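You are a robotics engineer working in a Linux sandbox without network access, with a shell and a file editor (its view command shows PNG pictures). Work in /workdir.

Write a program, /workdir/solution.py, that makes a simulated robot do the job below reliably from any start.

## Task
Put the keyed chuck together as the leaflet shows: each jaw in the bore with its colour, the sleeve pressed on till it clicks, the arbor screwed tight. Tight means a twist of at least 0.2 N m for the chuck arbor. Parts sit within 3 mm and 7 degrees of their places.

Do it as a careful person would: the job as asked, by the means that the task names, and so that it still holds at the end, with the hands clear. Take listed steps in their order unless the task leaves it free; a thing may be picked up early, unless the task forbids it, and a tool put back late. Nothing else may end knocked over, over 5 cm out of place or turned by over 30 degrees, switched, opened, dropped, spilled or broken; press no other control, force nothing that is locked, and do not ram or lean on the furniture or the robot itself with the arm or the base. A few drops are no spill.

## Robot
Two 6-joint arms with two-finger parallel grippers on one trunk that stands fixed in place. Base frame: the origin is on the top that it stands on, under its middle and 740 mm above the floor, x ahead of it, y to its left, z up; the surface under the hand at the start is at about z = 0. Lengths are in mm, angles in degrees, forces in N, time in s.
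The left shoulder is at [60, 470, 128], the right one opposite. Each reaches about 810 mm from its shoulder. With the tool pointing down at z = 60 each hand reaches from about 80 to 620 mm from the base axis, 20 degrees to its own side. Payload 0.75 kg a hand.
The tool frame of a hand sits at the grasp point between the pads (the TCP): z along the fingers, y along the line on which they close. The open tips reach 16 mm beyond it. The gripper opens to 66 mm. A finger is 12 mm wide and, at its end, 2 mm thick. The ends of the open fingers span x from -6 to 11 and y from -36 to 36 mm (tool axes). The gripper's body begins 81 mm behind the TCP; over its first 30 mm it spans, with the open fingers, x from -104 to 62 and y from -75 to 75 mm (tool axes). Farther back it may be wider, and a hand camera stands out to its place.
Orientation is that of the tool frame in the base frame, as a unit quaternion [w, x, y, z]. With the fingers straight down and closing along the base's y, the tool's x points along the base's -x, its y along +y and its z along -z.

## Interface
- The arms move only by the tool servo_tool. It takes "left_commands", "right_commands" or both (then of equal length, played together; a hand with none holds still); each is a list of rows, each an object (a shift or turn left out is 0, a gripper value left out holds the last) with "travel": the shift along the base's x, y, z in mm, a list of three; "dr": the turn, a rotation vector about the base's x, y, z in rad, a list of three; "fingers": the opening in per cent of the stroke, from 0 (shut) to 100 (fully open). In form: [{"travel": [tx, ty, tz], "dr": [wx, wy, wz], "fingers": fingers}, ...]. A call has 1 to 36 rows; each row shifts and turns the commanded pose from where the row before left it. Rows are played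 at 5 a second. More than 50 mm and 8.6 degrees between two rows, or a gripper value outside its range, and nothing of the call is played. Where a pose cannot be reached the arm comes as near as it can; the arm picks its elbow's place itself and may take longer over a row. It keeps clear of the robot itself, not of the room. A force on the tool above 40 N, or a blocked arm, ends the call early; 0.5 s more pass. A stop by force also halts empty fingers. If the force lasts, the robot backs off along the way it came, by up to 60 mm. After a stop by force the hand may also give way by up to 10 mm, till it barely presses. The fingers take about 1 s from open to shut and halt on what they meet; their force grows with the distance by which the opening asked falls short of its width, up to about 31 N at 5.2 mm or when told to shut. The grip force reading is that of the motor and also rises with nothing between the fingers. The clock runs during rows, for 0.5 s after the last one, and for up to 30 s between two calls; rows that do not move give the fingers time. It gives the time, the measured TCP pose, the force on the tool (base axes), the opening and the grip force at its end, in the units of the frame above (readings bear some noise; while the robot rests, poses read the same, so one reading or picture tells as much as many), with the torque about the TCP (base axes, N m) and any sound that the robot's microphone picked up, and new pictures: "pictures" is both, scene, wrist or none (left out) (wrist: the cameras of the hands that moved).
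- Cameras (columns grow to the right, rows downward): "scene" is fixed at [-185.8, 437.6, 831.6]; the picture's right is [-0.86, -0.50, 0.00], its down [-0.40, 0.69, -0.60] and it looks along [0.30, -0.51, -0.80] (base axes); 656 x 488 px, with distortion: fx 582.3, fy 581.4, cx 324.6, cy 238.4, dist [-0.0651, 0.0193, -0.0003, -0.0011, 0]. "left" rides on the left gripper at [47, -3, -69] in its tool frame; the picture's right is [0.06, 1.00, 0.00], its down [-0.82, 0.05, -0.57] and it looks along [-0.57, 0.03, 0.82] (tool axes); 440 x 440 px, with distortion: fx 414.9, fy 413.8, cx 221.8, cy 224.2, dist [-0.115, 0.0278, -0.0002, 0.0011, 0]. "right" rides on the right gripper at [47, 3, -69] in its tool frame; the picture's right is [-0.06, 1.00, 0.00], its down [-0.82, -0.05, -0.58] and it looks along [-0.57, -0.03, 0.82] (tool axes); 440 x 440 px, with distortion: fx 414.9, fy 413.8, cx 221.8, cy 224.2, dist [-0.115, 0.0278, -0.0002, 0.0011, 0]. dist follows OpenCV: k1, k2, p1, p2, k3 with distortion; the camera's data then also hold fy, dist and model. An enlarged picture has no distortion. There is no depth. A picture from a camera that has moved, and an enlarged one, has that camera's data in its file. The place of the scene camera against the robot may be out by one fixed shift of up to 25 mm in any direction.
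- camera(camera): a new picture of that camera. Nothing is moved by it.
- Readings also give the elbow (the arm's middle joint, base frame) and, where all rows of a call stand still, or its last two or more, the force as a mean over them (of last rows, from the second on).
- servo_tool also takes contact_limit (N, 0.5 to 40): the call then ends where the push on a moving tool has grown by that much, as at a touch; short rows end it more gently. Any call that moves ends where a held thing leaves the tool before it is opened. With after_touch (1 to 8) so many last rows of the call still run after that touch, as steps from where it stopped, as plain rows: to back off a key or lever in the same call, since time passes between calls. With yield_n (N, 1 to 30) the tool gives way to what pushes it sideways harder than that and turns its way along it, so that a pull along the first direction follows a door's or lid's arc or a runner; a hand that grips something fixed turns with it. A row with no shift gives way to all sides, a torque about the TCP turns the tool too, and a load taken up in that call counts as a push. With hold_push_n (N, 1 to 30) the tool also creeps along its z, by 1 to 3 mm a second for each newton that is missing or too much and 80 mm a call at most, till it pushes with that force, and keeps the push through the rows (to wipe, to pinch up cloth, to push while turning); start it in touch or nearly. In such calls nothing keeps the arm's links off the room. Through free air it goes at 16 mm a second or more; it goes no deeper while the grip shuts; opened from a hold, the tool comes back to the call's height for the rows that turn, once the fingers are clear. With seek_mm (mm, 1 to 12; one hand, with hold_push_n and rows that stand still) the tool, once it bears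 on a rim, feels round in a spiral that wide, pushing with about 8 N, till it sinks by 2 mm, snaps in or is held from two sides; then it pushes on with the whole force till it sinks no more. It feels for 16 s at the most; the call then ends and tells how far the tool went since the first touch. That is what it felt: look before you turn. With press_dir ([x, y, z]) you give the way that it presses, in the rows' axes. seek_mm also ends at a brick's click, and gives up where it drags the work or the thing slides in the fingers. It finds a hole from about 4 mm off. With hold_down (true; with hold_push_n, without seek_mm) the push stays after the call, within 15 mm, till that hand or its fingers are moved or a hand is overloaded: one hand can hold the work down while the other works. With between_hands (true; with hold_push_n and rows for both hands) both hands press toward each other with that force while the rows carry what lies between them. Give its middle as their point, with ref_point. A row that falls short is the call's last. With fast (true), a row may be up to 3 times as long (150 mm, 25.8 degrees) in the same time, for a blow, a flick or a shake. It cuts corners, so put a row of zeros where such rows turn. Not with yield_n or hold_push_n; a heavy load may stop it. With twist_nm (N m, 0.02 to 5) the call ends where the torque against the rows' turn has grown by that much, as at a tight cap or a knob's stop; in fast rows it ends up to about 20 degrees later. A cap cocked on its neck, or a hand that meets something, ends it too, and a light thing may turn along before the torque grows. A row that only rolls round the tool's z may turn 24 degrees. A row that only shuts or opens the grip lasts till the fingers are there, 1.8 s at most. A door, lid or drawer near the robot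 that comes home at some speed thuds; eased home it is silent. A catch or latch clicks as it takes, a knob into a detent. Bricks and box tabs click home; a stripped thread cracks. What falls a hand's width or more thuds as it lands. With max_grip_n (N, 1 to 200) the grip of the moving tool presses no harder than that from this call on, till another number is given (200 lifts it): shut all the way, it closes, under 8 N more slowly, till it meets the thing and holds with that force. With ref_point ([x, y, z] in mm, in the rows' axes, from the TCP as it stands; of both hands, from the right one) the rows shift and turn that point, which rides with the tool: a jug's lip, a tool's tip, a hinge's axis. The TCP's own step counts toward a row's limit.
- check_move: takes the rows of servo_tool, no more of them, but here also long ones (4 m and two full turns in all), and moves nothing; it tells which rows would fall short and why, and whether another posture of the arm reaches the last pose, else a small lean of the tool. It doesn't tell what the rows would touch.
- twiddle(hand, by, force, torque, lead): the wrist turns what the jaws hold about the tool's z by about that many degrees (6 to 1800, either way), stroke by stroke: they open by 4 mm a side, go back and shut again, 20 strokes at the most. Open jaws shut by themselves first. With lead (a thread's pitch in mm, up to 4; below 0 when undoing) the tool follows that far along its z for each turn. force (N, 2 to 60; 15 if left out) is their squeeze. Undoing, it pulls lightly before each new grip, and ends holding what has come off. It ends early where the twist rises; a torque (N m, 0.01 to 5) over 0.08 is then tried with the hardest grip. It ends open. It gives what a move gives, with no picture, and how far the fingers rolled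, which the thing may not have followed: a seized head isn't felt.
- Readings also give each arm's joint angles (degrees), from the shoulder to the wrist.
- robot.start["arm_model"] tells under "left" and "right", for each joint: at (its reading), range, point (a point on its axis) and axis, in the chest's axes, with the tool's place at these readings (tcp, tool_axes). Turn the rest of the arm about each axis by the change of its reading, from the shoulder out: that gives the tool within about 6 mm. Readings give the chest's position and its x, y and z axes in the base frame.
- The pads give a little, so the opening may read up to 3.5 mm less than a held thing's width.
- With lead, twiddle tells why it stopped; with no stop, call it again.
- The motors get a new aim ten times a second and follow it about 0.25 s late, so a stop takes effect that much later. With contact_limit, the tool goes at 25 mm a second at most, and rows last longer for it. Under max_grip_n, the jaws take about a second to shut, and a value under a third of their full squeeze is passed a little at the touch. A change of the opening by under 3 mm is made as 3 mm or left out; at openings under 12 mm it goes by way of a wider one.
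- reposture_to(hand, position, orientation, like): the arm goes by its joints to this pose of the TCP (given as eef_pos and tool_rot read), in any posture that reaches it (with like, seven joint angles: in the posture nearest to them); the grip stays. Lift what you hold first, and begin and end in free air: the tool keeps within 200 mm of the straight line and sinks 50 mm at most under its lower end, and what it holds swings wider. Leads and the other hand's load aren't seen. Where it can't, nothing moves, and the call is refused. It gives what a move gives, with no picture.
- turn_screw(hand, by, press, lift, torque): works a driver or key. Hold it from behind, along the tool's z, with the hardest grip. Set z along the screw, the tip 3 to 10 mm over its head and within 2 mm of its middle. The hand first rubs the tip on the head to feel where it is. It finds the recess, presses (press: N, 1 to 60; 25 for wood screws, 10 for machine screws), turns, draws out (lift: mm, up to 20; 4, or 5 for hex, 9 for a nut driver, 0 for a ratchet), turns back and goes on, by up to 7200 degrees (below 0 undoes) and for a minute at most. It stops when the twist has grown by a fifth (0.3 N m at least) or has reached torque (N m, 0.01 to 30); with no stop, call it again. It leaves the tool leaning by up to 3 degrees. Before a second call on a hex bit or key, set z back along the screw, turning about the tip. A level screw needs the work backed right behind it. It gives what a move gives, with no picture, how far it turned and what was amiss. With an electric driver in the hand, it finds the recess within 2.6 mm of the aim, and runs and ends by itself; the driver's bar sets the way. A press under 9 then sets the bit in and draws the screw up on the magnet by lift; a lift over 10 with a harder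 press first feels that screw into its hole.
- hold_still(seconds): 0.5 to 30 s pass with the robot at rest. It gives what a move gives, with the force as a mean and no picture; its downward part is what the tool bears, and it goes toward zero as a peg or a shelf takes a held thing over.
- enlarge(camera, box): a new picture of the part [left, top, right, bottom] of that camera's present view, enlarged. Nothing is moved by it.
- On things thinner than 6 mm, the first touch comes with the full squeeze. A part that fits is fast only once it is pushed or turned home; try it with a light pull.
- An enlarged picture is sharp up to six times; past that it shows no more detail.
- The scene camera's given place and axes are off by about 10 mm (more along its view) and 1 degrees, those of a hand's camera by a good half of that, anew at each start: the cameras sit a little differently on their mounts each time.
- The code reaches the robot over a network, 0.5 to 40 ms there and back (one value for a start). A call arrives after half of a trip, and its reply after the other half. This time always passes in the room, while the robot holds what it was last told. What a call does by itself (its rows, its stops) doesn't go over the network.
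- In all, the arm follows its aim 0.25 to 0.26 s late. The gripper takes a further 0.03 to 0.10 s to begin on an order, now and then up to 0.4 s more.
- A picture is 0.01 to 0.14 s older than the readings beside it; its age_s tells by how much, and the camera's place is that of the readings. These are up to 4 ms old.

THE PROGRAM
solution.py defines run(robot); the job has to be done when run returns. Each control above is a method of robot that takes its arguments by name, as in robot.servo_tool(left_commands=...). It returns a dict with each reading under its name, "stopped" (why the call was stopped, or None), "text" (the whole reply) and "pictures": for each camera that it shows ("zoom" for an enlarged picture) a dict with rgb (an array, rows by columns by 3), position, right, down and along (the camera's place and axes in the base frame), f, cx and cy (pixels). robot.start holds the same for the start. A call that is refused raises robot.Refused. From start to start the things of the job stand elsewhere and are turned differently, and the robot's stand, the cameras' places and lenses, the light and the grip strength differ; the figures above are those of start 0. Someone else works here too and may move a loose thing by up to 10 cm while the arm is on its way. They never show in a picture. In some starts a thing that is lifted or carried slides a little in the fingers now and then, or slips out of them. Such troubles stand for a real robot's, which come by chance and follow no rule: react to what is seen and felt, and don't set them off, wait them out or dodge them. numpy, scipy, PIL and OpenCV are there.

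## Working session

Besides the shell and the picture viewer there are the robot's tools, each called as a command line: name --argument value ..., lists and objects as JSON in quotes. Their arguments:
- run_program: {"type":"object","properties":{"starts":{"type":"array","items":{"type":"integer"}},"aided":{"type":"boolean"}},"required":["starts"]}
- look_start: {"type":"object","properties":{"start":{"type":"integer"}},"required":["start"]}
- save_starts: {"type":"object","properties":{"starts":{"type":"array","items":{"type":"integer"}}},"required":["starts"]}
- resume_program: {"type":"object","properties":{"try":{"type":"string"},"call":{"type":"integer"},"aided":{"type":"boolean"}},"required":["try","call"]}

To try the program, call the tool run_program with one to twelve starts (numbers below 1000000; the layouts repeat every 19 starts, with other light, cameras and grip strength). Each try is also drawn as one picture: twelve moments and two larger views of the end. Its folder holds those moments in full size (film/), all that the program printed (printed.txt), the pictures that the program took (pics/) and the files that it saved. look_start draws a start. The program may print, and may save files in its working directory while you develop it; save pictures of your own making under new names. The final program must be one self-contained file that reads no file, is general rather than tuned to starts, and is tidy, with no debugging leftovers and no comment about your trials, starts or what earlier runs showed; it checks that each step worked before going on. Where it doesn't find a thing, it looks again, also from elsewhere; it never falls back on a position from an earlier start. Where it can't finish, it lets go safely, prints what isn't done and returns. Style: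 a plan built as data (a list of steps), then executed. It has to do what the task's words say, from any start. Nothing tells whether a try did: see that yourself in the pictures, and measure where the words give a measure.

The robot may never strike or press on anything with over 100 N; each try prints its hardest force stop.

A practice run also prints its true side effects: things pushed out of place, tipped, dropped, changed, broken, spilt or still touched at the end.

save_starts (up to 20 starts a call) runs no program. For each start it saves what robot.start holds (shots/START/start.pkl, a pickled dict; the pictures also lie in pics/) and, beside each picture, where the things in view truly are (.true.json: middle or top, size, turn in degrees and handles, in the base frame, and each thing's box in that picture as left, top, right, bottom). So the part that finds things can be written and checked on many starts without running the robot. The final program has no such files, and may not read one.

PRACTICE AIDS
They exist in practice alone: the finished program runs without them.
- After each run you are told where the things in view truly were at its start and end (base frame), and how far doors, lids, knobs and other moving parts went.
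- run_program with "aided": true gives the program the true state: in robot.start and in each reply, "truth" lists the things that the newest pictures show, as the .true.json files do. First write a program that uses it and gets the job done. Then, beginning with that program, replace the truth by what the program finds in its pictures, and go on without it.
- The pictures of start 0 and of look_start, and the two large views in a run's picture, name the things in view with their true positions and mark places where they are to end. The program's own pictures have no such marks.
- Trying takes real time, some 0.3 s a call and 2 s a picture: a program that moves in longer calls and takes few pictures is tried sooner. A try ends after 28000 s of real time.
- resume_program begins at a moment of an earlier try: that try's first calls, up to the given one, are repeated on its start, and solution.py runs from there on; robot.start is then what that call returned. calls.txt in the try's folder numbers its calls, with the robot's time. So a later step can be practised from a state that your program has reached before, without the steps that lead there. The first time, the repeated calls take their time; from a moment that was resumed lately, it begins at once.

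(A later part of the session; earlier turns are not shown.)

View /workdir/runs/002_start1/pics/000_scene.png

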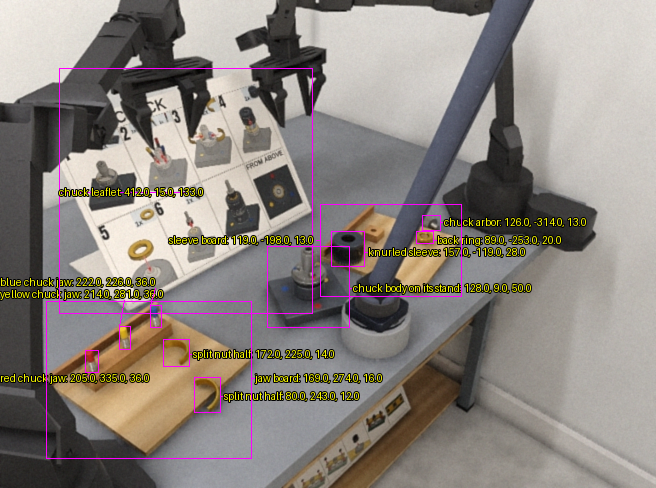

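```bash
cd /workdir; cat > survey.py <<'E'
import json,pickle,numpy as np
from PIL import Image
for s in range(19):
    t=json.load(open(f'shots/{s}/pics/000_scene.true.json'))
    d=pickle.load(open(f'shots/{s}/start.pkl','rb'))
    p=d['pictures']['scene']
    print('---',s,'cam',p['position'],p['along'],p['f'],p['rgb'].shape,'L',d['left_eef_pos'],'R',d['right_eef_pos'], d['pictures']['left']['f'],d['pictures']['left']['rgb'].shape, d['chest position'])
    for x in t['things']:
        print('   %-26s'%x['name'],x['centre'],x['size'],x['yaw'],x['tilt'],x['foot_top_z'],{k:v for k,v in x.items() if k not in('name','centre','size','yaw','tilt','foot_top_z','box')} or '')
E
python3 survey.py
```

```text
--- 0 cam [-185.8  437.6  831.6] [ 0.3003 -0.5145 -0.8032] 582.3 (488, 656, 3) L [324.4, 138.2, 224.5] R [306.7, -174.5, 281.0] 414.9 (440, 440, 3) [0.0, -0.0, 128.0]
   chuck body on its stand    [135.0, 22.0, 50.0] [110.0, 100.0, 100.0] 128.0 0 [0.0, 101.0] 
   red chuck jaw              [205.0, 283.0, 36.0] [9.0, 9.0, 54.0] -95.0 0 [9.0, 63.0] 
   yellow chuck jaw           [200.0, 228.0, 36.0] [9.0, 9.0, 54.0] -95.0 0 [9.0, 63.0] 
   blue chuck jaw             [194.0, 173.0, 36.0] [9.0, 9.0, 54.0] -95.0 0 [9.0, 63.0] 
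   split nut half             [52.0, 167.0, 14.0] [24.0, 49.0, 10.0] 13.0 0 [9.0, 19.0] 
   split nut half             [223.0, 325.0, 11.0] [24.0, 49.0, 10.0] 131.0 19 [-2.0, 25.0] 
   back ring                  [87.0, -223.0, 20.0] [32.0, 32.0, 5.0] -89.0 0 [17.0, 22.0] 
   knurled sleeve             [47.0, -125.0, 28.0] [55.0, 55.0, 39.0] -100.0 0 [9.0, 48.0] 
   chuck arbor                [184.0, -288.0, 16.0] [25.0, 25.0, 66.0] -89.0 108 [-8.0, 39.0] 
   chuck leaflet              [388.0, 28.0, 133.0] [420.0, 193.0, 265.0] -94.0 0 [0.0, 265.0] 
   jaw board                  [155.0, 232.0, 16.0] [190.0, 190.0, 31.0] -95.0 0 [0.0, 31.0] 
   sleeve board               [126.0, -175.0, 13.0] [190.0, 190.0, 25.0] -89.0 0 [0.0, 25.0] 
--- 1 cam [-378.2  504.6  595.7] [ 0.5526 -0.6161 -0.5613] 579.0 (488, 656, 3) L [340.4, 91.8, 251.1] R [319.6, -149.5, 225.0] 414.9 (440, 440, 3) [-0.0, 0.1, 128.1]
   chuck body on its stand    [128.0, 9.0, 50.0] [110.0, 100.0, 100.0] 64.0 0 [0.0, 101.0] 
   red chuck jaw              [205.0, 335.0, 36.0] [9.0, 9.0, 54.0] -81.0 0 [9.0, 63.0] 
   yellow chuck jaw           [214.0, 281.0, 36.0] [9.0, 9.0, 54.0] -81.0 0 [9.0, 63.0] 
   blue chuck jaw             [222.0, 226.0, 36.0] [9.0, 9.0, 54.0] -81.0 0 [9.0, 63.0] 
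   split nut half             [80.0, 243.0, 12.0] [24.0, 49.0, 10.0] -108.0 17 [0.0, 24.0] 
   split nut half             [172.0, 225.0, 14.0] [24.0, 49.0, 10.0] -96.0 0 [9.0, 19.0] 
   back ring                  [89.0, -253.0, 20.0] [32.0, 32.0, 5.0] -78.0 0 [17.0, 22.0] 
   knurled sleeve             [157.0, -119.0, 28.0] [55.0, 55.0, 39.0] -142.0 0 [9.0, 48.0] 
   chuck arbor                [126.0, -314.0, 13.0] [25.0, 25.0, 66.0] -12.0 90 [0.0, 25.0] 
   chuck leaflet              [412.0, 15.0, 133.0] [420.0, 193.0, 265.0] -88.0 0 [0.0, 265.0] 
   sleeve board               [119.0, -198.0, 13.0] [190.0, 190.0, 25.0] -78.0 0 [0.0, 25.0] 
   jaw board                  [169.0, 274.0, 16.0] [190.0, 190.0, 31.0] -81.0 0 [0.0, 31.0] 
--- 2 cam [-510.5  890.8 1318.8] [ 0.3632 -0.5557 -0.7478] 626.2 (488, 656, 3) L [307.2, 175.1, 276.9] R [336.0, -105.5, 224.2] 414.9 (440, 440, 3) [0.1, -0.1, 128.0]
   chuck body on its stand    [194.0, 22.0, 50.0] [110.0, 100.0, 100.0] 153.0 0 [0.0, 101.0] 
   red chuck jaw              [186.0, 313.0, 36.0] [9.0, 9.0, 54.0] -74.0 0 [9.0, 63.0] 
   yellow chuck jaw           [202.0, 260.0, 36.0] [9.0, 9.0, 54.0] -74.0 0 [9.0, 63.0] 
   blue chuck jaw             [217.0, 207.0, 36.0] [9.0, 9.0, 54.0] -74.0 0 [9.0, 63.0] 
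   split nut half             [60.0, 306.0, 14.0] [24.0, 49.0, 10.0] 83.0 0 [9.0, 19.0] 
   split nut half             [138.0, 164.0, 14.0] [24.0, 49.0, 10.0] 107.0 0 [9.0, 19.0] 
   back ring                  [137.0, -263.0, 20.0] [32.0, 32.0, 5.0] -81.0 0 [17.0, 22.0] 
   knurled sleeve             [179.0, -155.0, 28.0] [55.0, 55.0, 39.0] 9.0 0 [9.0, 48.0] 
   chuck arbor                [2.0, -210.0, 13.0] [25.0, 25.0, 66.0] 121.0 90 [0.0, 25.0] 
   chuck leaflet              [406.0, -45.0, 133.0] [420.0, 193.0, 265.0] -86.0 0 [0.0, 265.0] 
   sleeve board               [170.0, -209.0, 13.0] [190.0, 190.0, 25.0] -81.0 0 [0.0, 25.0] 
   jaw board                  [159.0, 248.0, 16.0] [190.0, 190.0, 31.0] -74.0 0 [0.0, 31.0] 
--- 3 cam [-429.5  512.9  579.6] [ 0.5684 -0.6164 -0.5449] 619.1 (488, 656, 3) L [328.4, 127.9, 224.1] R [311.9, -164.8, 225.4] 414.9 (440, 440, 3) [-0.1, 0.1, 127.9]
   chuck body on its stand    [129.0, 21.0, 50.0] [110.0, 100.0, 100.0] 116.0 0 [0.0, 101.0] 
   red chuck jaw              [169.0, 286.0, 36.0] [9.0, 9.0, 54.0] -106.0 0 [9.0, 63.0] 
   yellow chuck jaw           [154.0, 233.0, 36.0] [9.0, 9.0, 54.0] -106.0 0 [9.0, 63.0] 
   blue chuck jaw             [139.0, 180.0, 36.0] [9.0, 9.0, 54.0] -106.0 0 [9.0, 63.0] 
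   split nut half             [38.0, 264.0, 14.0] [24.0, 49.0, 10.0] -25.0 0 [9.0, 19.0] 
   split nut half             [99.0, 194.0, 14.0] [24.0, 49.0, 10.0] -30.0 0 [9.0, 19.0] 
   back ring                  [77.0, -243.0, 20.0] [32.0, 32.0, 5.0] -102.0 0 [17.0, 22.0] 
   knurled sleeve             [69.0, -167.0, 28.0] [55.0, 55.0, 39.0] 163.0 0 [9.0, 48.0] 
   chuck arbor                [74.0, -325.0, 12.0] [25.0, 25.0, 66.0] -131.0 101 [-7.0, 30.0] 
   chuck leaflet              [367.0, 51.0, 133.0] [420.0, 193.0, 265.0] -95.0 0 [0.0, 265.0] 
   sleeve board               [126.0, -204.0, 13.0] [190.0, 190.0, 25.0] -102.0 0 [0.0, 25.0] 
   jaw board                  [111.0, 246.0, 16.0] [190.0, 190.0, 31.0] -106.0 0 [0.0, 31.0] 
--- 4 cam [-483.7  595.3  959. ] [ 0.4805 -0.5499 -0.6831] 626.2 (488, 656, 3) L [330.2, 123.0, 224.6] R [367.3, -197.7, 224.5] 414.9 (440, 440, 3) [0.1, 0.1, 128.2]
   chuck body on its stand    [160.0, 9.0, 50.0] [110.0, 100.0, 100.0] 68.0 0 [0.0, 101.0] 
   red chuck jaw              [212.0, 291.0, 36.0] [9.0, 9.0, 54.0] -85.0 0 [9.0, 63.0] 
   yellow chuck jaw           [217.0, 236.0, 36.0] [9.0, 9.0, 54.0] -85.0 0 [9.0, 63.0] 
   blue chuck jaw             [222.0, 182.0, 36.0] [9.0, 9.0, 54.0] -85.0 0 [9.0, 63.0] 
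   split nut half             [164.0, 212.0, 14.0] [24.0, 49.0, 10.0] -177.0 0 [9.0, 19.0] 
   split nut half             [106.0, 147.0, 14.0] [24.0, 49.0, 10.0] -112.0 0 [9.0, 19.0] 
   back ring                  [37.0, -238.0, 20.0] [32.0, 32.0, 5.0] -97.0 0 [17.0, 22.0] 
   knurled sleeve             [133.0, -141.0, 28.0] [55.0, 55.0, 39.0] -87.0 0 [9.0, 48.0] 
   chuck arbor                [55.0, -311.0, 14.0] [25.0, 25.0, 66.0] -103.0 87 [-1.0, 28.0] 
   chuck leaflet              [415.0, 40.0, 133.0] [420.0, 193.0, 265.0] -94.0 0 [0.0, 265.0] 
   jaw board                  [172.0, 232.0, 16.0] [190.0, 190.0, 31.0] -85.0 0 [0.0, 31.0] 
   sleeve board               [83.0, -195.0, 13.0] [190.0, 190.0, 25.0] -97.0 0 [0.0, 25.0] 
--- 5 cam [-379.1  623.  1025.2] [ 0.3832 -0.5452 -0.7456] 626.2 (488, 656, 3) L [315.9, 157.5, 281.8] R [340.7, -91.0, 223.7] 414.9 (440, 440, 3) [0.1, 0.0, 128.2]
   chuck body on its stand    [179.0, 36.0, 50.0] [110.0, 100.0, 100.0] -169.0 0 [0.0, 101.0] 
   red chuck jaw              [163.0, 293.0, 36.0] [9.0, 9.0, 54.0] -80.0 0 [9.0, 63.0] 
   yellow chuck jaw           [173.0, 238.0, 36.0] [9.0, 9.0, 54.0] -80.0 0 [9.0, 63.0] 
   blue chuck jaw             [183.0, 184.0, 36.0] [9.0, 9.0, 54.0] -80.0 0 [9.0, 63.0] 
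   split nut half             [100.0, 214.0, 14.0] [24.0, 49.0, 10.0] -124.0 0 [9.0, 19.0] 
   split nut half             [173.0, 138.0, 13.0] [24.0, 49.0, 10.0] 66.0 21 [0.0, 26.0] 
   back ring                  [106.0, -245.0, 20.0] [32.0, 32.0, 5.0] -70.0 0 [17.0, 22.0] 
   knurled sleeve             [139.0, -112.0, 28.0] [55.0, 55.0, 39.0] -44.0 0 [9.0, 48.0] 
   chuck arbor                [210.0, -178.0, 39.0] [25.0, 25.0, 66.0] 103.0 31 [4.0, 75.0] 
   chuck leaflet              [405.0, -8.0, 133.0] [420.0, 193.0, 265.0] -79.0 0 [0.0, 265.0] 
   sleeve board               [127.0, -186.0, 13.0] [190.0, 190.0, 25.0] -70.0 0 [0.0, 25.0] 
   jaw board                  [129.0, 230.0, 16.0] [190.0, 190.0, 31.0] -80.0 0 [0.0, 31.0] 
--- 6 cam [-322.3  545.9  610.9] [ 0.4486 -0.6623 -0.6001] 593.1 (488, 656, 3) L [287.6, 20.3, 222.1] R [334.5, -249.8, 225.0] 414.9 (440, 440, 3) [-0.1, 0.1, 127.9]
   chuck body on its stand    [132.0, 1.0, 50.0] [110.0, 100.0, 100.0] -102.0 0 [0.0, 101.0] 
   red chuck jaw              [191.0, 301.0, 36.0] [9.0, 9.0, 54.0] -81.0 0 [9.0, 63.0] 
   yellow chuck jaw           [199.0, 247.0, 36.0] [9.0, 9.0, 54.0] -81.0 0 [9.0, 63.0] 
   blue chuck jaw             [208.0, 192.0, 36.0] [9.0, 9.0, 54.0] -81.0 0 [9.0, 63.0] 
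   split nut half             [136.0, 134.0, 12.0] [24.0, 49.0, 10.0] 169.0 16 [0.0, 24.0] 
   split nut half             [140.0, 333.0, 14.0] [24.0, 49.0, 10.0] -74.0 0 [9.0, 19.0] 
   knurled sleeve             [44.0, -151.0, 26.0] [55.0, 55.0, 39.0] -137.0 16 [-3.0, 55.0] 
   chuck arbor                [44.0, -303.0, 14.0] [25.0, 25.0, 66.0] -123.0 86 [-1.0, 29.0] 
   chuck leaflet              [409.0, -48.0, 133.0] [420.0, 193.0, 265.0] -84.0 0 [0.0, 265.0] 
   sleeve board               [136.0, -218.0, 13.0] [190.0, 190.0, 25.0] -104.0 0 [0.0, 25.0] 
   jaw board                  [155.0, 240.0, 16.0] [190.0, 190.0, 31.0] -81.0 0 [0.0, 31.0] 
--- 7 cam [-278.8 -416.7  668.2] [ 0.4591  0.5634 -0.6869] 530.7 (488, 656, 3) L [330.6, 121.6, 224.2] R [325.7, -135.1, 224.7] 414.9 (440, 440, 3) [0.1, 0.1, 128.0]
   chuck body on its stand    [130.0, 24.0, 50.0] [110.0, 100.0, 100.0] 117.0 0 [0.0, 101.0] 
   red chuck jaw              [137.0, 316.0, 36.0] [9.0, 9.0, 54.0] -62.0 0 [9.0, 63.0] 
   yellow chuck jaw           [163.0, 267.0, 36.0] [9.0, 9.0, 54.0] -62.0 0 [9.0, 63.0] 
   blue chuck jaw             [188.0, 218.0, 36.0] [9.0, 9.0, 54.0] -62.0 0 [9.0, 63.0] 
   split nut half             [131.0, 149.0, 13.0] [24.0, 49.0, 10.0] -5.0 19 [0.0, 25.0] 
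   split nut half             [83.0, 190.0, 14.0] [24.0, 49.0, 10.0] 117.0 0 [9.0, 19.0] 
   back ring                  [95.0, -231.0, 20.0] [32.0, 32.0, 5.0] -81.0 0 [17.0, 22.0] 
   knurled sleeve             [160.0, -126.0, 28.0] [55.0, 55.0, 39.0] 6.0 0 [9.0, 48.0] 
   chuck arbor                [10.0, -201.0, 12.0] [25.0, 25.0, 66.0] 176.0 101 [-7.0, 30.0] 
   chuck leaflet              [403.0, 36.0, 133.0] [420.0, 193.0, 265.0] -97.0 0 [0.0, 265.0] 
   sleeve board               [127.0, -177.0, 13.0] [190.0, 190.0, 25.0] -81.0 0 [0.0, 25.0] 
   jaw board                  [123.0, 246.0, 16.0] [190.0, 190.0, 31.0] -62.0 0 [0.0, 31.0] 
--- 8 cam [-903.1  737.3 1099.5] [ 0.6176 -0.4875 -0.6172] 626.2 (488, 656, 3) L [326.6, 132.4, 223.9] R [333.6, -112.6, 224.0] 414.9 (440, 440, 3) [0.0, 0.2, 128.0]
   chuck body on its stand    [147.0, 44.0, 50.0] [110.0, 100.0, 100.0] -147.0 0 [0.0, 101.0] 
   red chuck jaw              [211.0, 294.0, 36.0] [9.0, 9.0, 54.0] -92.0 0 [9.0, 63.0] 
   yellow chuck jaw           [210.0, 239.0, 36.0] [9.0, 9.0, 54.0] -92.0 0 [9.0, 63.0] 
   blue chuck jaw             [208.0, 184.0, 36.0] [9.0, 9.0, 54.0] -92.0 0 [9.0, 63.0] 
   split nut half             [77.0, 292.0, 14.0] [24.0, 49.0, 10.0] 22.0 0 [9.0, 19.0] 
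   split nut half             [159.0, 288.0, 14.0] [24.0, 49.0, 10.0] -108.0 0 [9.0, 19.0] 
   back ring                  [100.0, -249.0, 20.0] [32.0, 32.0, 5.0] -94.0 0 [17.0, 22.0] 
   knurled sleeve             [178.0, -148.0, 28.0] [55.0, 55.0, 39.0] 154.0 0 [9.0, 48.0] 
   chuck arbor                [42.0, -318.0, 13.0] [25.0, 25.0, 66.0] 30.0 90 [0.0, 25.0] 
   chuck leaflet              [408.0, -48.0, 133.0] [420.0, 193.0, 265.0] -82.0 0 [0.0, 265.0] 
   jaw board                  [165.0, 240.0, 16.0] [190.0, 190.0, 31.0] -92.0 0 [0.0, 31.0] 
   sleeve board               [143.0, -203.0, 13.0] [190.0, 190.0, 25.0] -94.0 0 [0.0, 25.0] 
--- 9 cam [-483.7  657.   947.1] [ 0.4775 -0.5445 -0.6896] 626.2 (488, 656, 3) L [288.9, 204.4, 312.1] R [338.5, -98.9, 223.6] 414.9 (440, 440, 3) [-0.1, 0.0, 127.9]
   chuck body on its stand    [172.0, 23.0, 50.0] [110.0, 100.0, 100.0] -62.0 0 [0.0, 101.0] 
   red chuck jaw              [184.0, 296.0, 36.0] [9.0, 9.0, 54.0] -95.0 0 [9.0, 63.0] 
   yellow chuck jaw           [180.0, 241.0, 36.0] [9.0, 9.0, 54.0] -95.0 0 [9.0, 63.0] 
   blue chuck jaw             [175.0, 186.0, 36.0] [9.0, 9.0, 54.0] -95.0 0 [9.0, 63.0] 
   split nut half             [35.0, 244.0, 12.0] [24.0, 49.0, 10.0] 160.0 41 [-3.0, 26.0] 
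   split nut half             [132.0, 204.0, 14.0] [24.0, 49.0, 10.0] 0.0 0 [9.0, 19.0] 
   back ring                  [124.0, -229.0, 20.0] [32.0, 32.0, 5.0] -100.0 0 [17.0, 22.0] 
   knurled sleeve             [176.0, -110.0, 28.0] [55.0, 55.0, 39.0] 84.0 0 [9.0, 48.0] 
   chuck arbor                [6.0, -202.0, 13.0] [25.0, 25.0, 66.0] 50.0 90 [0.0, 25.0] 
   chuck leaflet              [404.0, 92.0, 133.0] [420.0, 193.0, 265.0] -93.0 0 [0.0, 265.0] 
   sleeve board               [171.0, -189.0, 13.0] [190.0, 190.0, 25.0] -100.0 0 [0.0, 25.0] 
   jaw board                  [135.0, 245.0, 16.0] [190.0, 190.0, 31.0] -95.0 0 [0.0, 31.0] 
--- 10 cam [-579.1  687.   788. ] [ 0.5433 -0.6248 -0.5607] 626.2 (488, 656, 3) L [351.0, 31.9, 225.6] R [291.3, -199.6, 268.4] 414.9 (440, 440, 3) [-0.0, -0.0, 128.0]
   chuck body on its stand    [188.0, -25.0, 50.0] [110.0, 100.0, 100.0] 165.0 0 [0.0, 101.0] 
   red chuck jaw              [202.0, 210.0, 36.0] [9.0, 9.0, 54.0] -99.0 0 [9.0, 63.0] 
   yellow chuck jaw           [194.0, 155.0, 36.0] [9.0, 9.0, 54.0] -99.0 0 [9.0, 63.0] 
   blue chuck jaw             [186.0, 101.0, 36.0] [9.0, 9.0, 54.0] -99.0 0 [9.0, 63.0] 
   split nut half             [139.0, 288.0, 5.0] [24.0, 49.0, 10.0] -106.0 0 [0.0, 10.0] 
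   split nut half             [29.0, 113.0, 12.0] [24.0, 49.0, 10.0] -130.0 90 [-5.0, 28.0] 
   back ring                  [82.0, -294.0, 20.0] [32.0, 32.0, 5.0] -87.0 0 [17.0, 22.0] 
   knurled sleeve             [163.0, -152.0, 28.0] [55.0, 55.0, 39.0] 57.0 0 [9.0, 48.0] 
   chuck arbor                [147.0, -334.0, 22.0] [25.0, 25.0, 66.0] -72.0 90 [9.0, 34.0] 
   chuck leaflet              [411.0, 50.0, 133.0] [420.0, 193.0, 265.0] -84.0 0 [0.0, 265.0] 
   sleeve board               [120.0, -244.0, 13.0] [190.0, 190.0, 25.0] -87.0 0 [0.0, 25.0] 
   jaw board                  [149.0, 162.0, 16.0] [190.0, 190.0, 31.0] -99.0 0 [0.0, 31.0] 
--- 11 cam [-673.   736.8  764.6] [ 0.5999 -0.6129 -0.5142] 626.2 (488, 656, 3) L [356.9, 216.3, 224.7] R [339.9, -93.9, 224.1] 414.9 (440, 440, 3) [0.0, -0.0, 127.8]
   chuck body on its stand    [181.0, 42.0, 50.0] [110.0, 100.0, 100.0] -39.0 0 [0.0, 101.0] 
   red chuck jaw              [186.0, 296.0, 36.0] [9.0, 9.0, 54.0] -95.0 0 [9.0, 63.0] 
   yellow chuck jaw           [180.0, 241.0, 36.0] [9.0, 9.0, 54.0] -95.0 0 [9.0, 63.0] 
   blue chuck jaw             [175.0, 186.0, 36.0] [9.0, 9.0, 54.0] -95.0 0 [9.0, 63.0] 
   split nut half             [128.0, 337.0, 13.0] [24.0, 49.0, 10.0] 18.0 18 [0.0, 25.0] 
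   split nut half             [45.0, 246.0, 13.0] [24.0, 49.0, 10.0] 108.0 19 [0.0, 26.0] 
   back ring                  [54.0, -237.0, 20.0] [32.0, 32.0, 5.0] -110.0 0 [17.0, 22.0] 
   knurled sleeve             [51.0, -151.0, 28.0] [55.0, 55.0, 39.0] -54.0 0 [9.0, 48.0] 
   chuck arbor                [120.0, -249.0, 22.0] [25.0, 25.0, 66.0] 88.0 90 [9.0, 34.0] 
   chuck leaflet              [399.0, 2.0, 133.0] [420.0, 193.0, 265.0] -84.0 0 [0.0, 265.0] 
   jaw board                  [136.0, 245.0, 16.0] [190.0, 190.0, 31.0] -95.0 0 [0.0, 31.0] 
   sleeve board               [108.0, -205.0, 13.0] [190.0, 190.0, 25.0] -110.0 0 [0.0, 25.0] 
--- 12 cam [-418.3  571.9 1038.4] [ 0.4242 -0.5162 -0.7441] 626.2 (488, 656, 3) L [343.5, 79.5, 254.8] R [411.3, -294.8, 225.1] 414.9 (440, 440, 3) [0.0, 0.2, 128.1]
   chuck body on its stand    [188.0, 10.0, 50.0] [110.0, 100.0, 100.0] -9.0 0 [0.0, 101.0] 
   red chuck jaw              [210.0, 253.0, 36.0] [9.0, 9.0, 54.0] -83.0 0 [9.0, 63.0] 
   yellow chuck jaw           [217.0, 198.0, 36.0] [9.0, 9.0, 54.0] -83.0 0 [9.0, 63.0] 
   blue chuck jaw             [223.0, 143.0, 36.0] [9.0, 9.0, 54.0] -83.0 0 [9.0, 63.0] 
   split nut half             [98.0, 167.0, 14.0] [24.0, 49.0, 10.0] -23.0 0 [9.0, 19.0] 
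   split nut half             [131.0, 289.0, 11.0] [24.0, 49.0, 10.0] 112.0 37 [-3.0, 25.0] 
   back ring                  [116.0, -224.0, 20.0] [32.0, 32.0, 5.0] -92.0 0 [17.0, 22.0] 
   knurled sleeve             [175.0, -118.0, 28.0] [55.0, 55.0, 39.0] 173.0 0 [9.0, 48.0] 
   chuck arbor                [216.0, -288.0, 14.0] [25.0, 25.0, 66.0] -97.0 86 [-1.0, 29.0] 
   chuck leaflet              [401.0, -13.0, 133.0] [420.0, 193.0, 265.0] -92.0 0 [0.0, 265.0] 
   jaw board                  [172.0, 193.0, 16.0] [190.0, 190.0, 31.0] -83.0 0 [0.0, 31.0] 
   sleeve board               [158.0, -178.0, 13.0] [190.0, 190.0, 25.0] -92.0 0 [0.0, 25.0] 
--- 13 cam [-132.7  444.   849. ] [ 0.2016 -0.508  -0.8374] 536.8 (488, 656, 3) L [325.2, 136.4, 224.3] R [263.5, -118.0, 281.6] 414.9 (440, 440, 3) [-0.0, -0.0, 128.2]
   chuck body on its stand    [163.0, 1.0, 50.0] [110.0, 100.0, 100.0] -157.0 0 [0.0, 101.0] 
   red chuck jaw              [168.0, 278.0, 36.0] [9.0, 9.0, 54.0] -83.0 0 [9.0, 63.0] 
   yellow chuck jaw           [174.0, 223.0, 36.0] [9.0, 9.0, 54.0] -83.0 0 [9.0, 63.0] 
   blue chuck jaw             [181.0, 169.0, 36.0] [9.0, 9.0, 54.0] -83.0 0 [9.0, 63.0] 
   split nut half             [109.0, 293.0, 14.0] [24.0, 49.0, 10.0] -148.0 0 [9.0, 19.0] 
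   split nut half             [80.0, 203.0, 14.0] [24.0, 49.0, 10.0] -47.0 0 [9.0, 19.0] 
   back ring                  [39.0, -267.0, 20.0] [32.0, 32.0, 5.0] -77.0 0 [17.0, 22.0] 
   knurled sleeve             [81.0, -167.0, 28.0] [55.0, 55.0, 39.0] -170.0 0 [9.0, 48.0] 
   chuck arbor                [117.0, -281.0, 22.0] [25.0, 25.0, 66.0] -158.0 90 [9.0, 34.0] 
   chuck leaflet              [379.0, 44.0, 133.0] [420.0, 193.0, 265.0] -86.0 0 [0.0, 265.0] 
   jaw board                  [130.0, 218.0, 16.0] [190.0, 190.0, 31.0] -83.0 0 [0.0, 31.0] 
   sleeve board               [67.0, -211.0, 13.0] [190.0, 190.0, 25.0] -77.0 0 [0.0, 25.0] 
--- 14 cam [-396.  -448.5  583.1] [ 0.6321  0.5665 -0.5287] 626.2 (488, 656, 3) L [312.7, 163.4, 224.5] R [312.2, -164.0, 225.4] 414.9 (440, 440, 3) [-0.1, 0.1, 127.8]
   chuck body on its stand    [186.0, 7.0, 50.0] [110.0, 100.0, 100.0] 79.0 0 [0.0, 101.0] 
   red chuck jaw              [211.0, 252.0, 36.0] [9.0, 9.0, 54.0] -110.0 0 [9.0, 63.0] 
   yellow chuck jaw           [192.0, 200.0, 36.0] [9.0, 9.0, 54.0] -110.0 0 [9.0, 63.0] 
   blue chuck jaw             [173.0, 149.0, 36.0] [9.0, 9.0, 54.0] -110.0 0 [9.0, 63.0] 
   split nut half             [216.0, 297.0, 12.0] [24.0, 49.0, 10.0] 83.0 42 [-3.0, 26.0] 
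   split nut half             [80.0, 296.0, 13.0] [24.0, 49.0, 10.0] -109.0 19 [0.0, 26.0] 
   back ring                  [119.0, -232.0, 20.0] [32.0, 32.0, 5.0] -93.0 0 [17.0, 22.0] 
   knurled sleeve             [68.0, -165.0, 28.0] [55.0, 55.0, 39.0] 10.0 0 [9.0, 48.0] 
   chuck arbor                [171.0, -270.0, 22.0] [25.0, 25.0, 66.0] 105.0 90 [9.0, 34.0] 
   chuck leaflet              [398.0, 72.0, 133.0] [420.0, 193.0, 265.0] -93.0 0 [0.0, 265.0] 
   sleeve board               [161.0, -186.0, 13.0] [190.0, 190.0, 25.0] -93.0 0 [0.0, 25.0] 
   jaw board                  [150.0, 216.0, 16.0] [190.0, 190.0, 31.0] -110.0 0 [0.0, 31.0] 
--- 15 cam [-236.   589.5  642.4] [ 0.3312 -0.6951 -0.6381] 544.2 (488, 656, 3) L [277.6, 78.5, 279.5] R [290.2, -201.3, 278.7] 414.9 (440, 440, 3) [-0.2, 0.0, 128.1]
   chuck body on its stand    [132.0, -6.0, 50.0] [110.0, 100.0, 100.0] -94.0 0 [0.0, 101.0] 
   red chuck jaw              [200.0, 288.0, 36.0] [9.0, 9.0, 54.0] -93.0 0 [9.0, 63.0] 
   yellow chuck jaw           [197.0, 233.0, 36.0] [9.0, 9.0, 54.0] -93.0 0 [9.0, 63.0] 
   blue chuck jaw             [195.0, 178.0, 36.0] [9.0, 9.0, 54.0] -93.0 0 [9.0, 63.0] 
   split nut half             [110.0, 137.0, 12.0] [24.0, 49.0, 10.0] -159.0 20 [-2.0, 26.0] 
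   split nut half             [70.0, 286.0, 14.0] [24.0, 49.0, 10.0] 23.0 0 [9.0, 19.0] 
   back ring                  [79.0, -280.0, 20.0] [32.0, 32.0, 5.0] -67.0 0 [17.0, 22.0] 
   knurled sleeve             [105.0, -144.0, 28.0] [55.0, 55.0, 39.0] 101.0 0 [9.0, 48.0] 
   chuck arbor                [108.0, -211.0, 22.0] [25.0, 25.0, 66.0] -76.0 90 [9.0, 34.0] 
   chuck leaflet              [377.0, 50.0, 133.0] [420.0, 193.0, 265.0] -86.0 0 [0.0, 265.0] 
   sleeve board               [96.0, -220.0, 13.0] [190.0, 190.0, 25.0] -67.0 0 [0.0, 25.0] 
   jaw board                  [152.0, 235.0, 16.0] [190.0, 190.0, 31.0] -93.0 0 [0.0, 31.0] 
--- 16 cam [-390.4  529.4  631.7] [ 0.5482 -0.604  -0.5785] 561.7 (488, 656, 3) L [310.0, 170.2, 288.2] R [342.1, -83.7, 222.6] 414.9 (440, 440, 3) [-0.1, -0.1, 128.1]
   chuck body on its stand    [146.0, 55.0, 50.0] [110.0, 100.0, 100.0] -85.0 0 [0.0, 101.0] 
   red chuck jaw              [208.0, 301.0, 36.0] [9.0, 9.0, 54.0] -94.0 0 [9.0, 63.0] 
   yellow chuck jaw           [204.0, 247.0, 36.0] [9.0, 9.0, 54.0] -94.0 0 [9.0, 63.0] 
   blue chuck jaw             [200.0, 192.0, 36.0] [9.0, 9.0, 54.0] -94.0 0 [9.0, 63.0] 
   split nut half             [173.0, 336.0, 14.0] [24.0, 49.0, 10.0] 162.0 0 [9.0, 19.0] 
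   split nut half             [60.0, 210.0, 14.0] [24.0, 49.0, 10.0] -3.0 0 [9.0, 19.0] 
   back ring                  [76.0, -264.0, 20.0] [32.0, 32.0, 5.0] -85.0 0 [17.0, 22.0] 
   knurled sleeve             [105.0, -141.0, 28.0] [55.0, 55.0, 39.0] -67.0 0 [9.0, 48.0] 
   chuck arbor                [189.0, -251.0, 22.0] [25.0, 25.0, 66.0] 96.0 90 [9.0, 34.0] 
   chuck leaflet              [396.0, 95.0, 133.0] [420.0, 193.0, 265.0] -90.0 0 [0.0, 265.0] 
   jaw board                  [159.0, 250.0, 16.0] [190.0, 190.0, 31.0] -94.0 0 [0.0, 31.0] 
   sleeve board               [112.0, -213.0, 13.0] [190.0, 190.0, 25.0] -85.0 0 [0.0, 25.0] 
--- 17 cam [-172.2  595.7  918.1] [ 0.349  -0.5302 -0.7728] 506.2 (488, 656, 3) L [395.3, 469.4, 203.8] R [312.7, -277.0, 340.8] 414.9 (440, 440, 3) [0.0, 0.1, 128.0]
   chuck body on its stand    [139.0, -25.0, 50.0] [110.0, 100.0, 100.0] -43.0 0 [0.0, 101.0] 
   red chuck jaw              [128.0, 236.0, 36.0] [9.0, 9.0, 54.0] -96.0 0 [9.0, 63.0] 
   yellow chuck jaw           [123.0, 181.0, 36.0] [9.0, 9.0, 54.0] -96.0 0 [9.0, 63.0] 
   blue chuck jaw             [117.0, 127.0, 36.0] [9.0, 9.0, 54.0] -96.0 0 [9.0, 63.0] 
   split nut half             [-4.0, 255.0, 14.0] [24.0, 49.0, 10.0] -151.0 0 [9.0, 19.0] 
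   split nut half             [173.0, 292.0, 5.0] [24.0, 49.0, 10.0] -102.0 0 [0.0, 10.0] 
   back ring                  [75.0, -302.0, 20.0] [32.0, 32.0, 5.0] -76.0 0 [17.0, 22.0] 
   knurled sleeve             [106.0, -207.0, 28.0] [55.0, 55.0, 39.0] 134.0 0 [9.0, 48.0] 
   chuck arbor                [151.0, -358.0, 13.0] [25.0, 25.0, 66.0] -14.0 90 [0.0, 25.0] 
   chuck leaflet              [356.0, -93.0, 133.0] [420.0, 193.0, 265.0] -95.0 0 [0.0, 265.0] 
   sleeve board               [102.0, -245.0, 13.0] [190.0, 190.0, 25.0] -76.0 0 [0.0, 25.0] 
--- 18 cam [-252.4  389.9  758.6] [ 0.4248 -0.5084 -0.749 ] 605.0 (488, 656, 3) L [317.4, 155.5, 278.6] R [331.1, -121.0, 223.4] 414.9 (440, 440, 3) [-0.0, 0.1, 127.9]
   chuck body on its stand    [142.0, 23.0, 50.0] [110.0, 100.0, 100.0] -114.0 0 [0.0, 101.0] 
   red chuck jaw              [206.0, 285.0, 36.0] [9.0, 9.0, 54.0] -92.0 0 [9.0, 63.0] 
   yellow chuck jaw           [204.0, 230.0, 36.0] [9.0, 9.0, 54.0] -92.0 0 [9.0, 63.0] 
   blue chuck jaw             [202.0, 175.0, 36.0] [9.0, 9.0, 54.0] -92.0 0 [9.0, 63.0] 
   split nut half             [149.0, 195.0, 14.0] [24.0, 49.0, 10.0] 50.0 0 [9.0, 19.0] 
   split nut half             [90.0, 132.0, 12.0] [24.0, 49.0, 10.0] 112.0 21 [0.0, 24.0] 
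   back ring                  [105.0, -233.0, 20.0] [32.0, 32.0, 5.0] -90.0 0 [17.0, 22.0] 
   knurled sleeve             [158.0, -101.0, 28.0] [55.0, 55.0, 39.0] 172.0 0 [9.0, 48.0] 
   chuck arbor                [211.0, -200.0, 39.0] [25.0, 25.0, 66.0] -64.0 32 [2.0, 76.0] 
   chuck leaflet              [405.0, 59.0, 133.0] [420.0, 193.0, 265.0] -91.0 0 [0.0, 265.0] 
   sleeve board               [145.0, -185.0, 13.0] [190.0, 190.0, 25.0] -90.0 0 [0.0, 25.0] 
   jaw board                  [159.0, 231.0, 16.0] [190.0, 190.0, 31.0] -92.0 0 [0.0, 31.0] 
```

```bash
cd /workdir; mkdir -p tmp; python3 -c "
import pickle,numpy as np
from PIL import Image
for g in range(4):
    W=Image.new('RGB',(656*3,488*2))
    for i,s in enumerate(range(g*6,min(19,g*6+6))):
        d=pickle.load(open(f'shots/{s}/start.pkl','rb'))
        W.paste(Image.fromarray(d['pictures']['scene']['rgb']),((i%3)*656,(i//3)*488))
    W.save(f'tmp/sc{g}.png')
"
```

```text
(no output)
```

View /workdir/tmp/sc0.png

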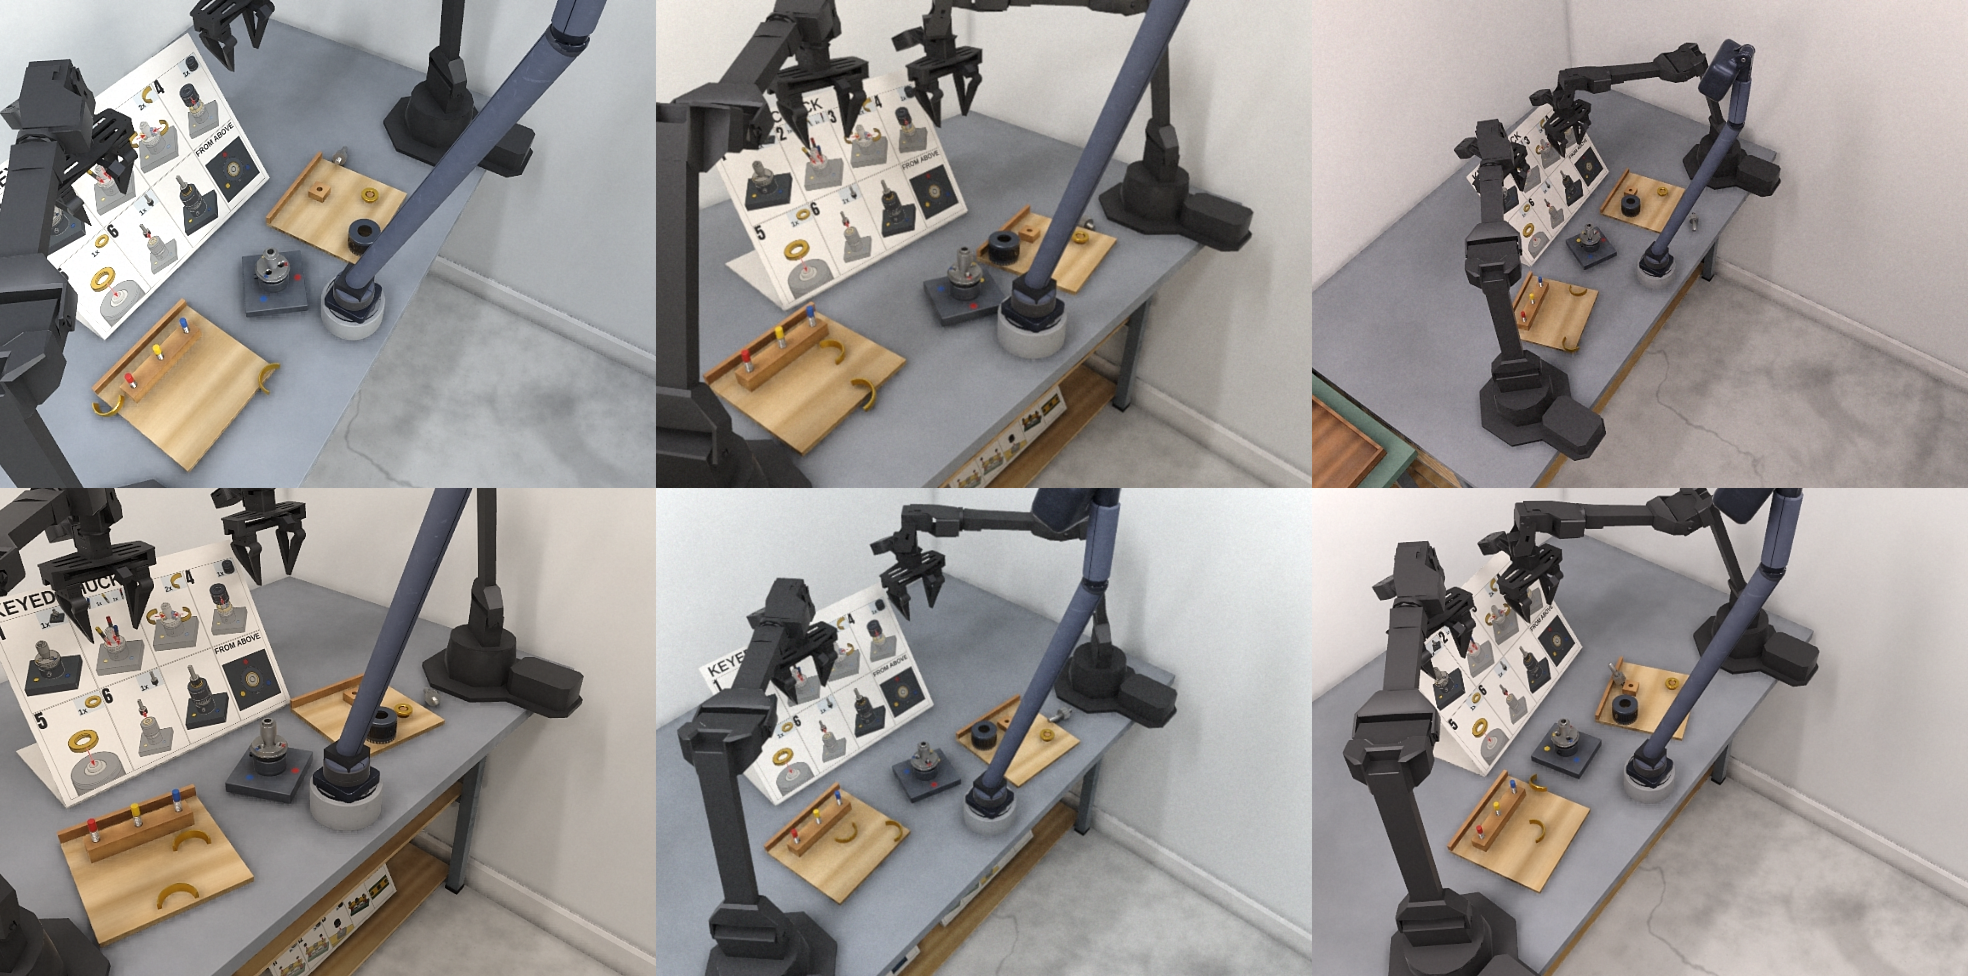

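View /workdir/tmp/sc1.png

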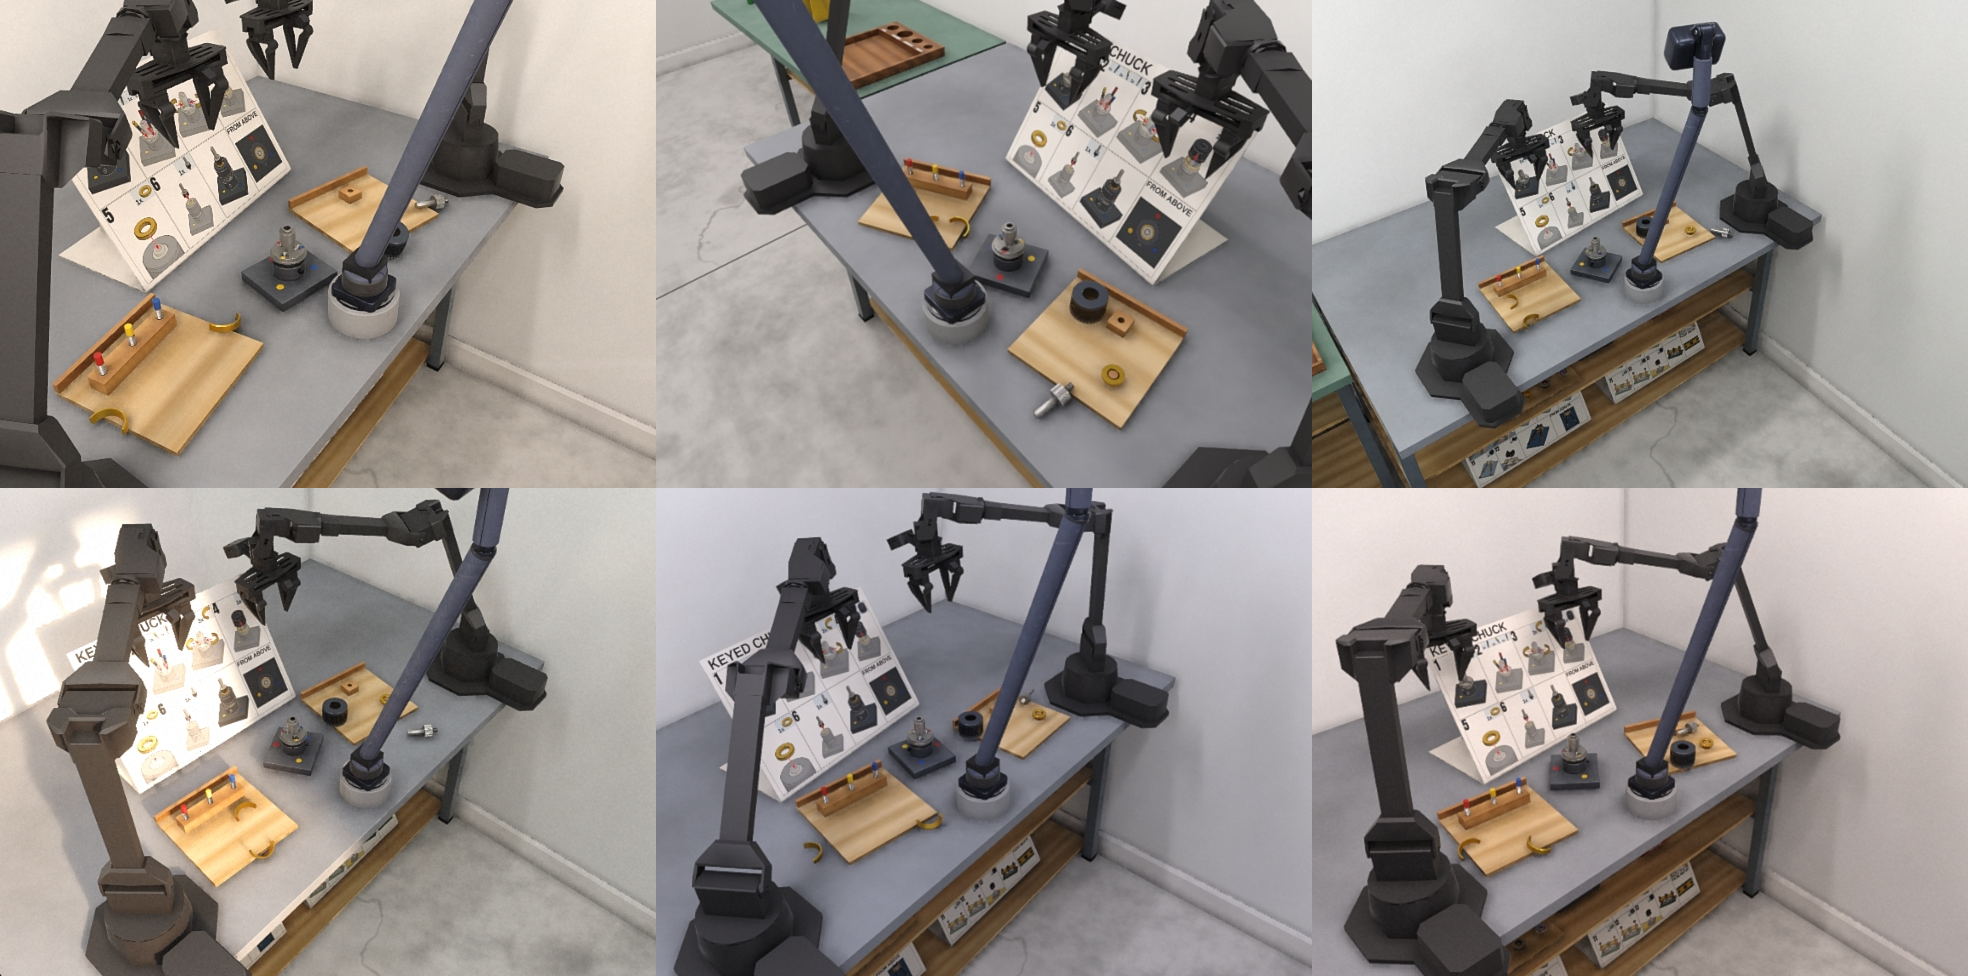

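View /workdir/tmp/sc2.png

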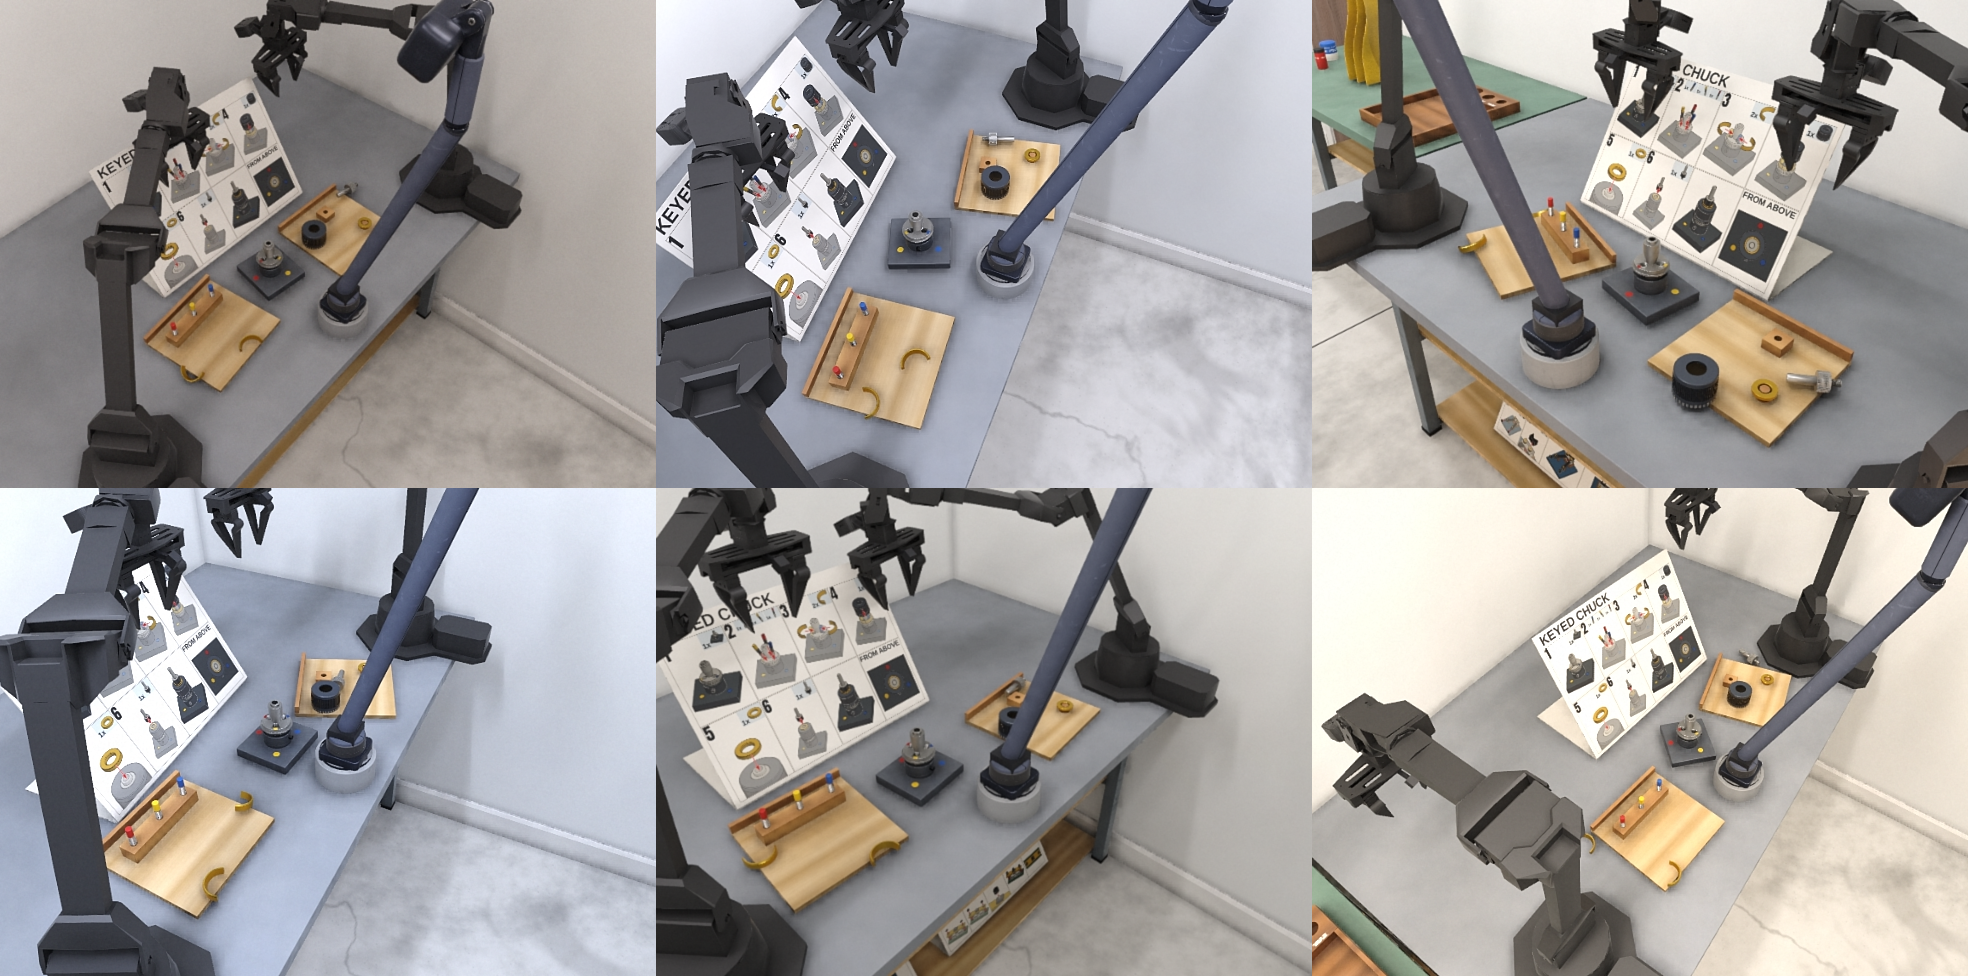

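```bash
cd /workdir; cat > solution.py <<'E'
import numpy as np
from PIL import Image
def run(robot):
    boxes={'a':[210,50,410,270],'b':[215,110,315,210],'c':[270,70,370,170],'d':[310,55,410,155],'e':[245,180,345,280],'f':[310,130,410,230],'body':[335,215,415,295],'jaws':[275,280,375,380],'slv':[390,155,490,255]}
    for k,b in boxes.items():
        r=robot.enlarge(camera='scene',box=b)
        p=r['pictures']['zoom']
        print(k,{a:(v if a!='rgb' else v.shape) for a,v in p.items()}, r.get('clock'))
        Image.fromarray(p['rgb']).save(f'z_{k}.png')
    print(r['text'])
    print([m for m in dir(robot) if not m.startswith('__')])
    print(robot.start.get('truth'))
E
```

```text
(no output)
```

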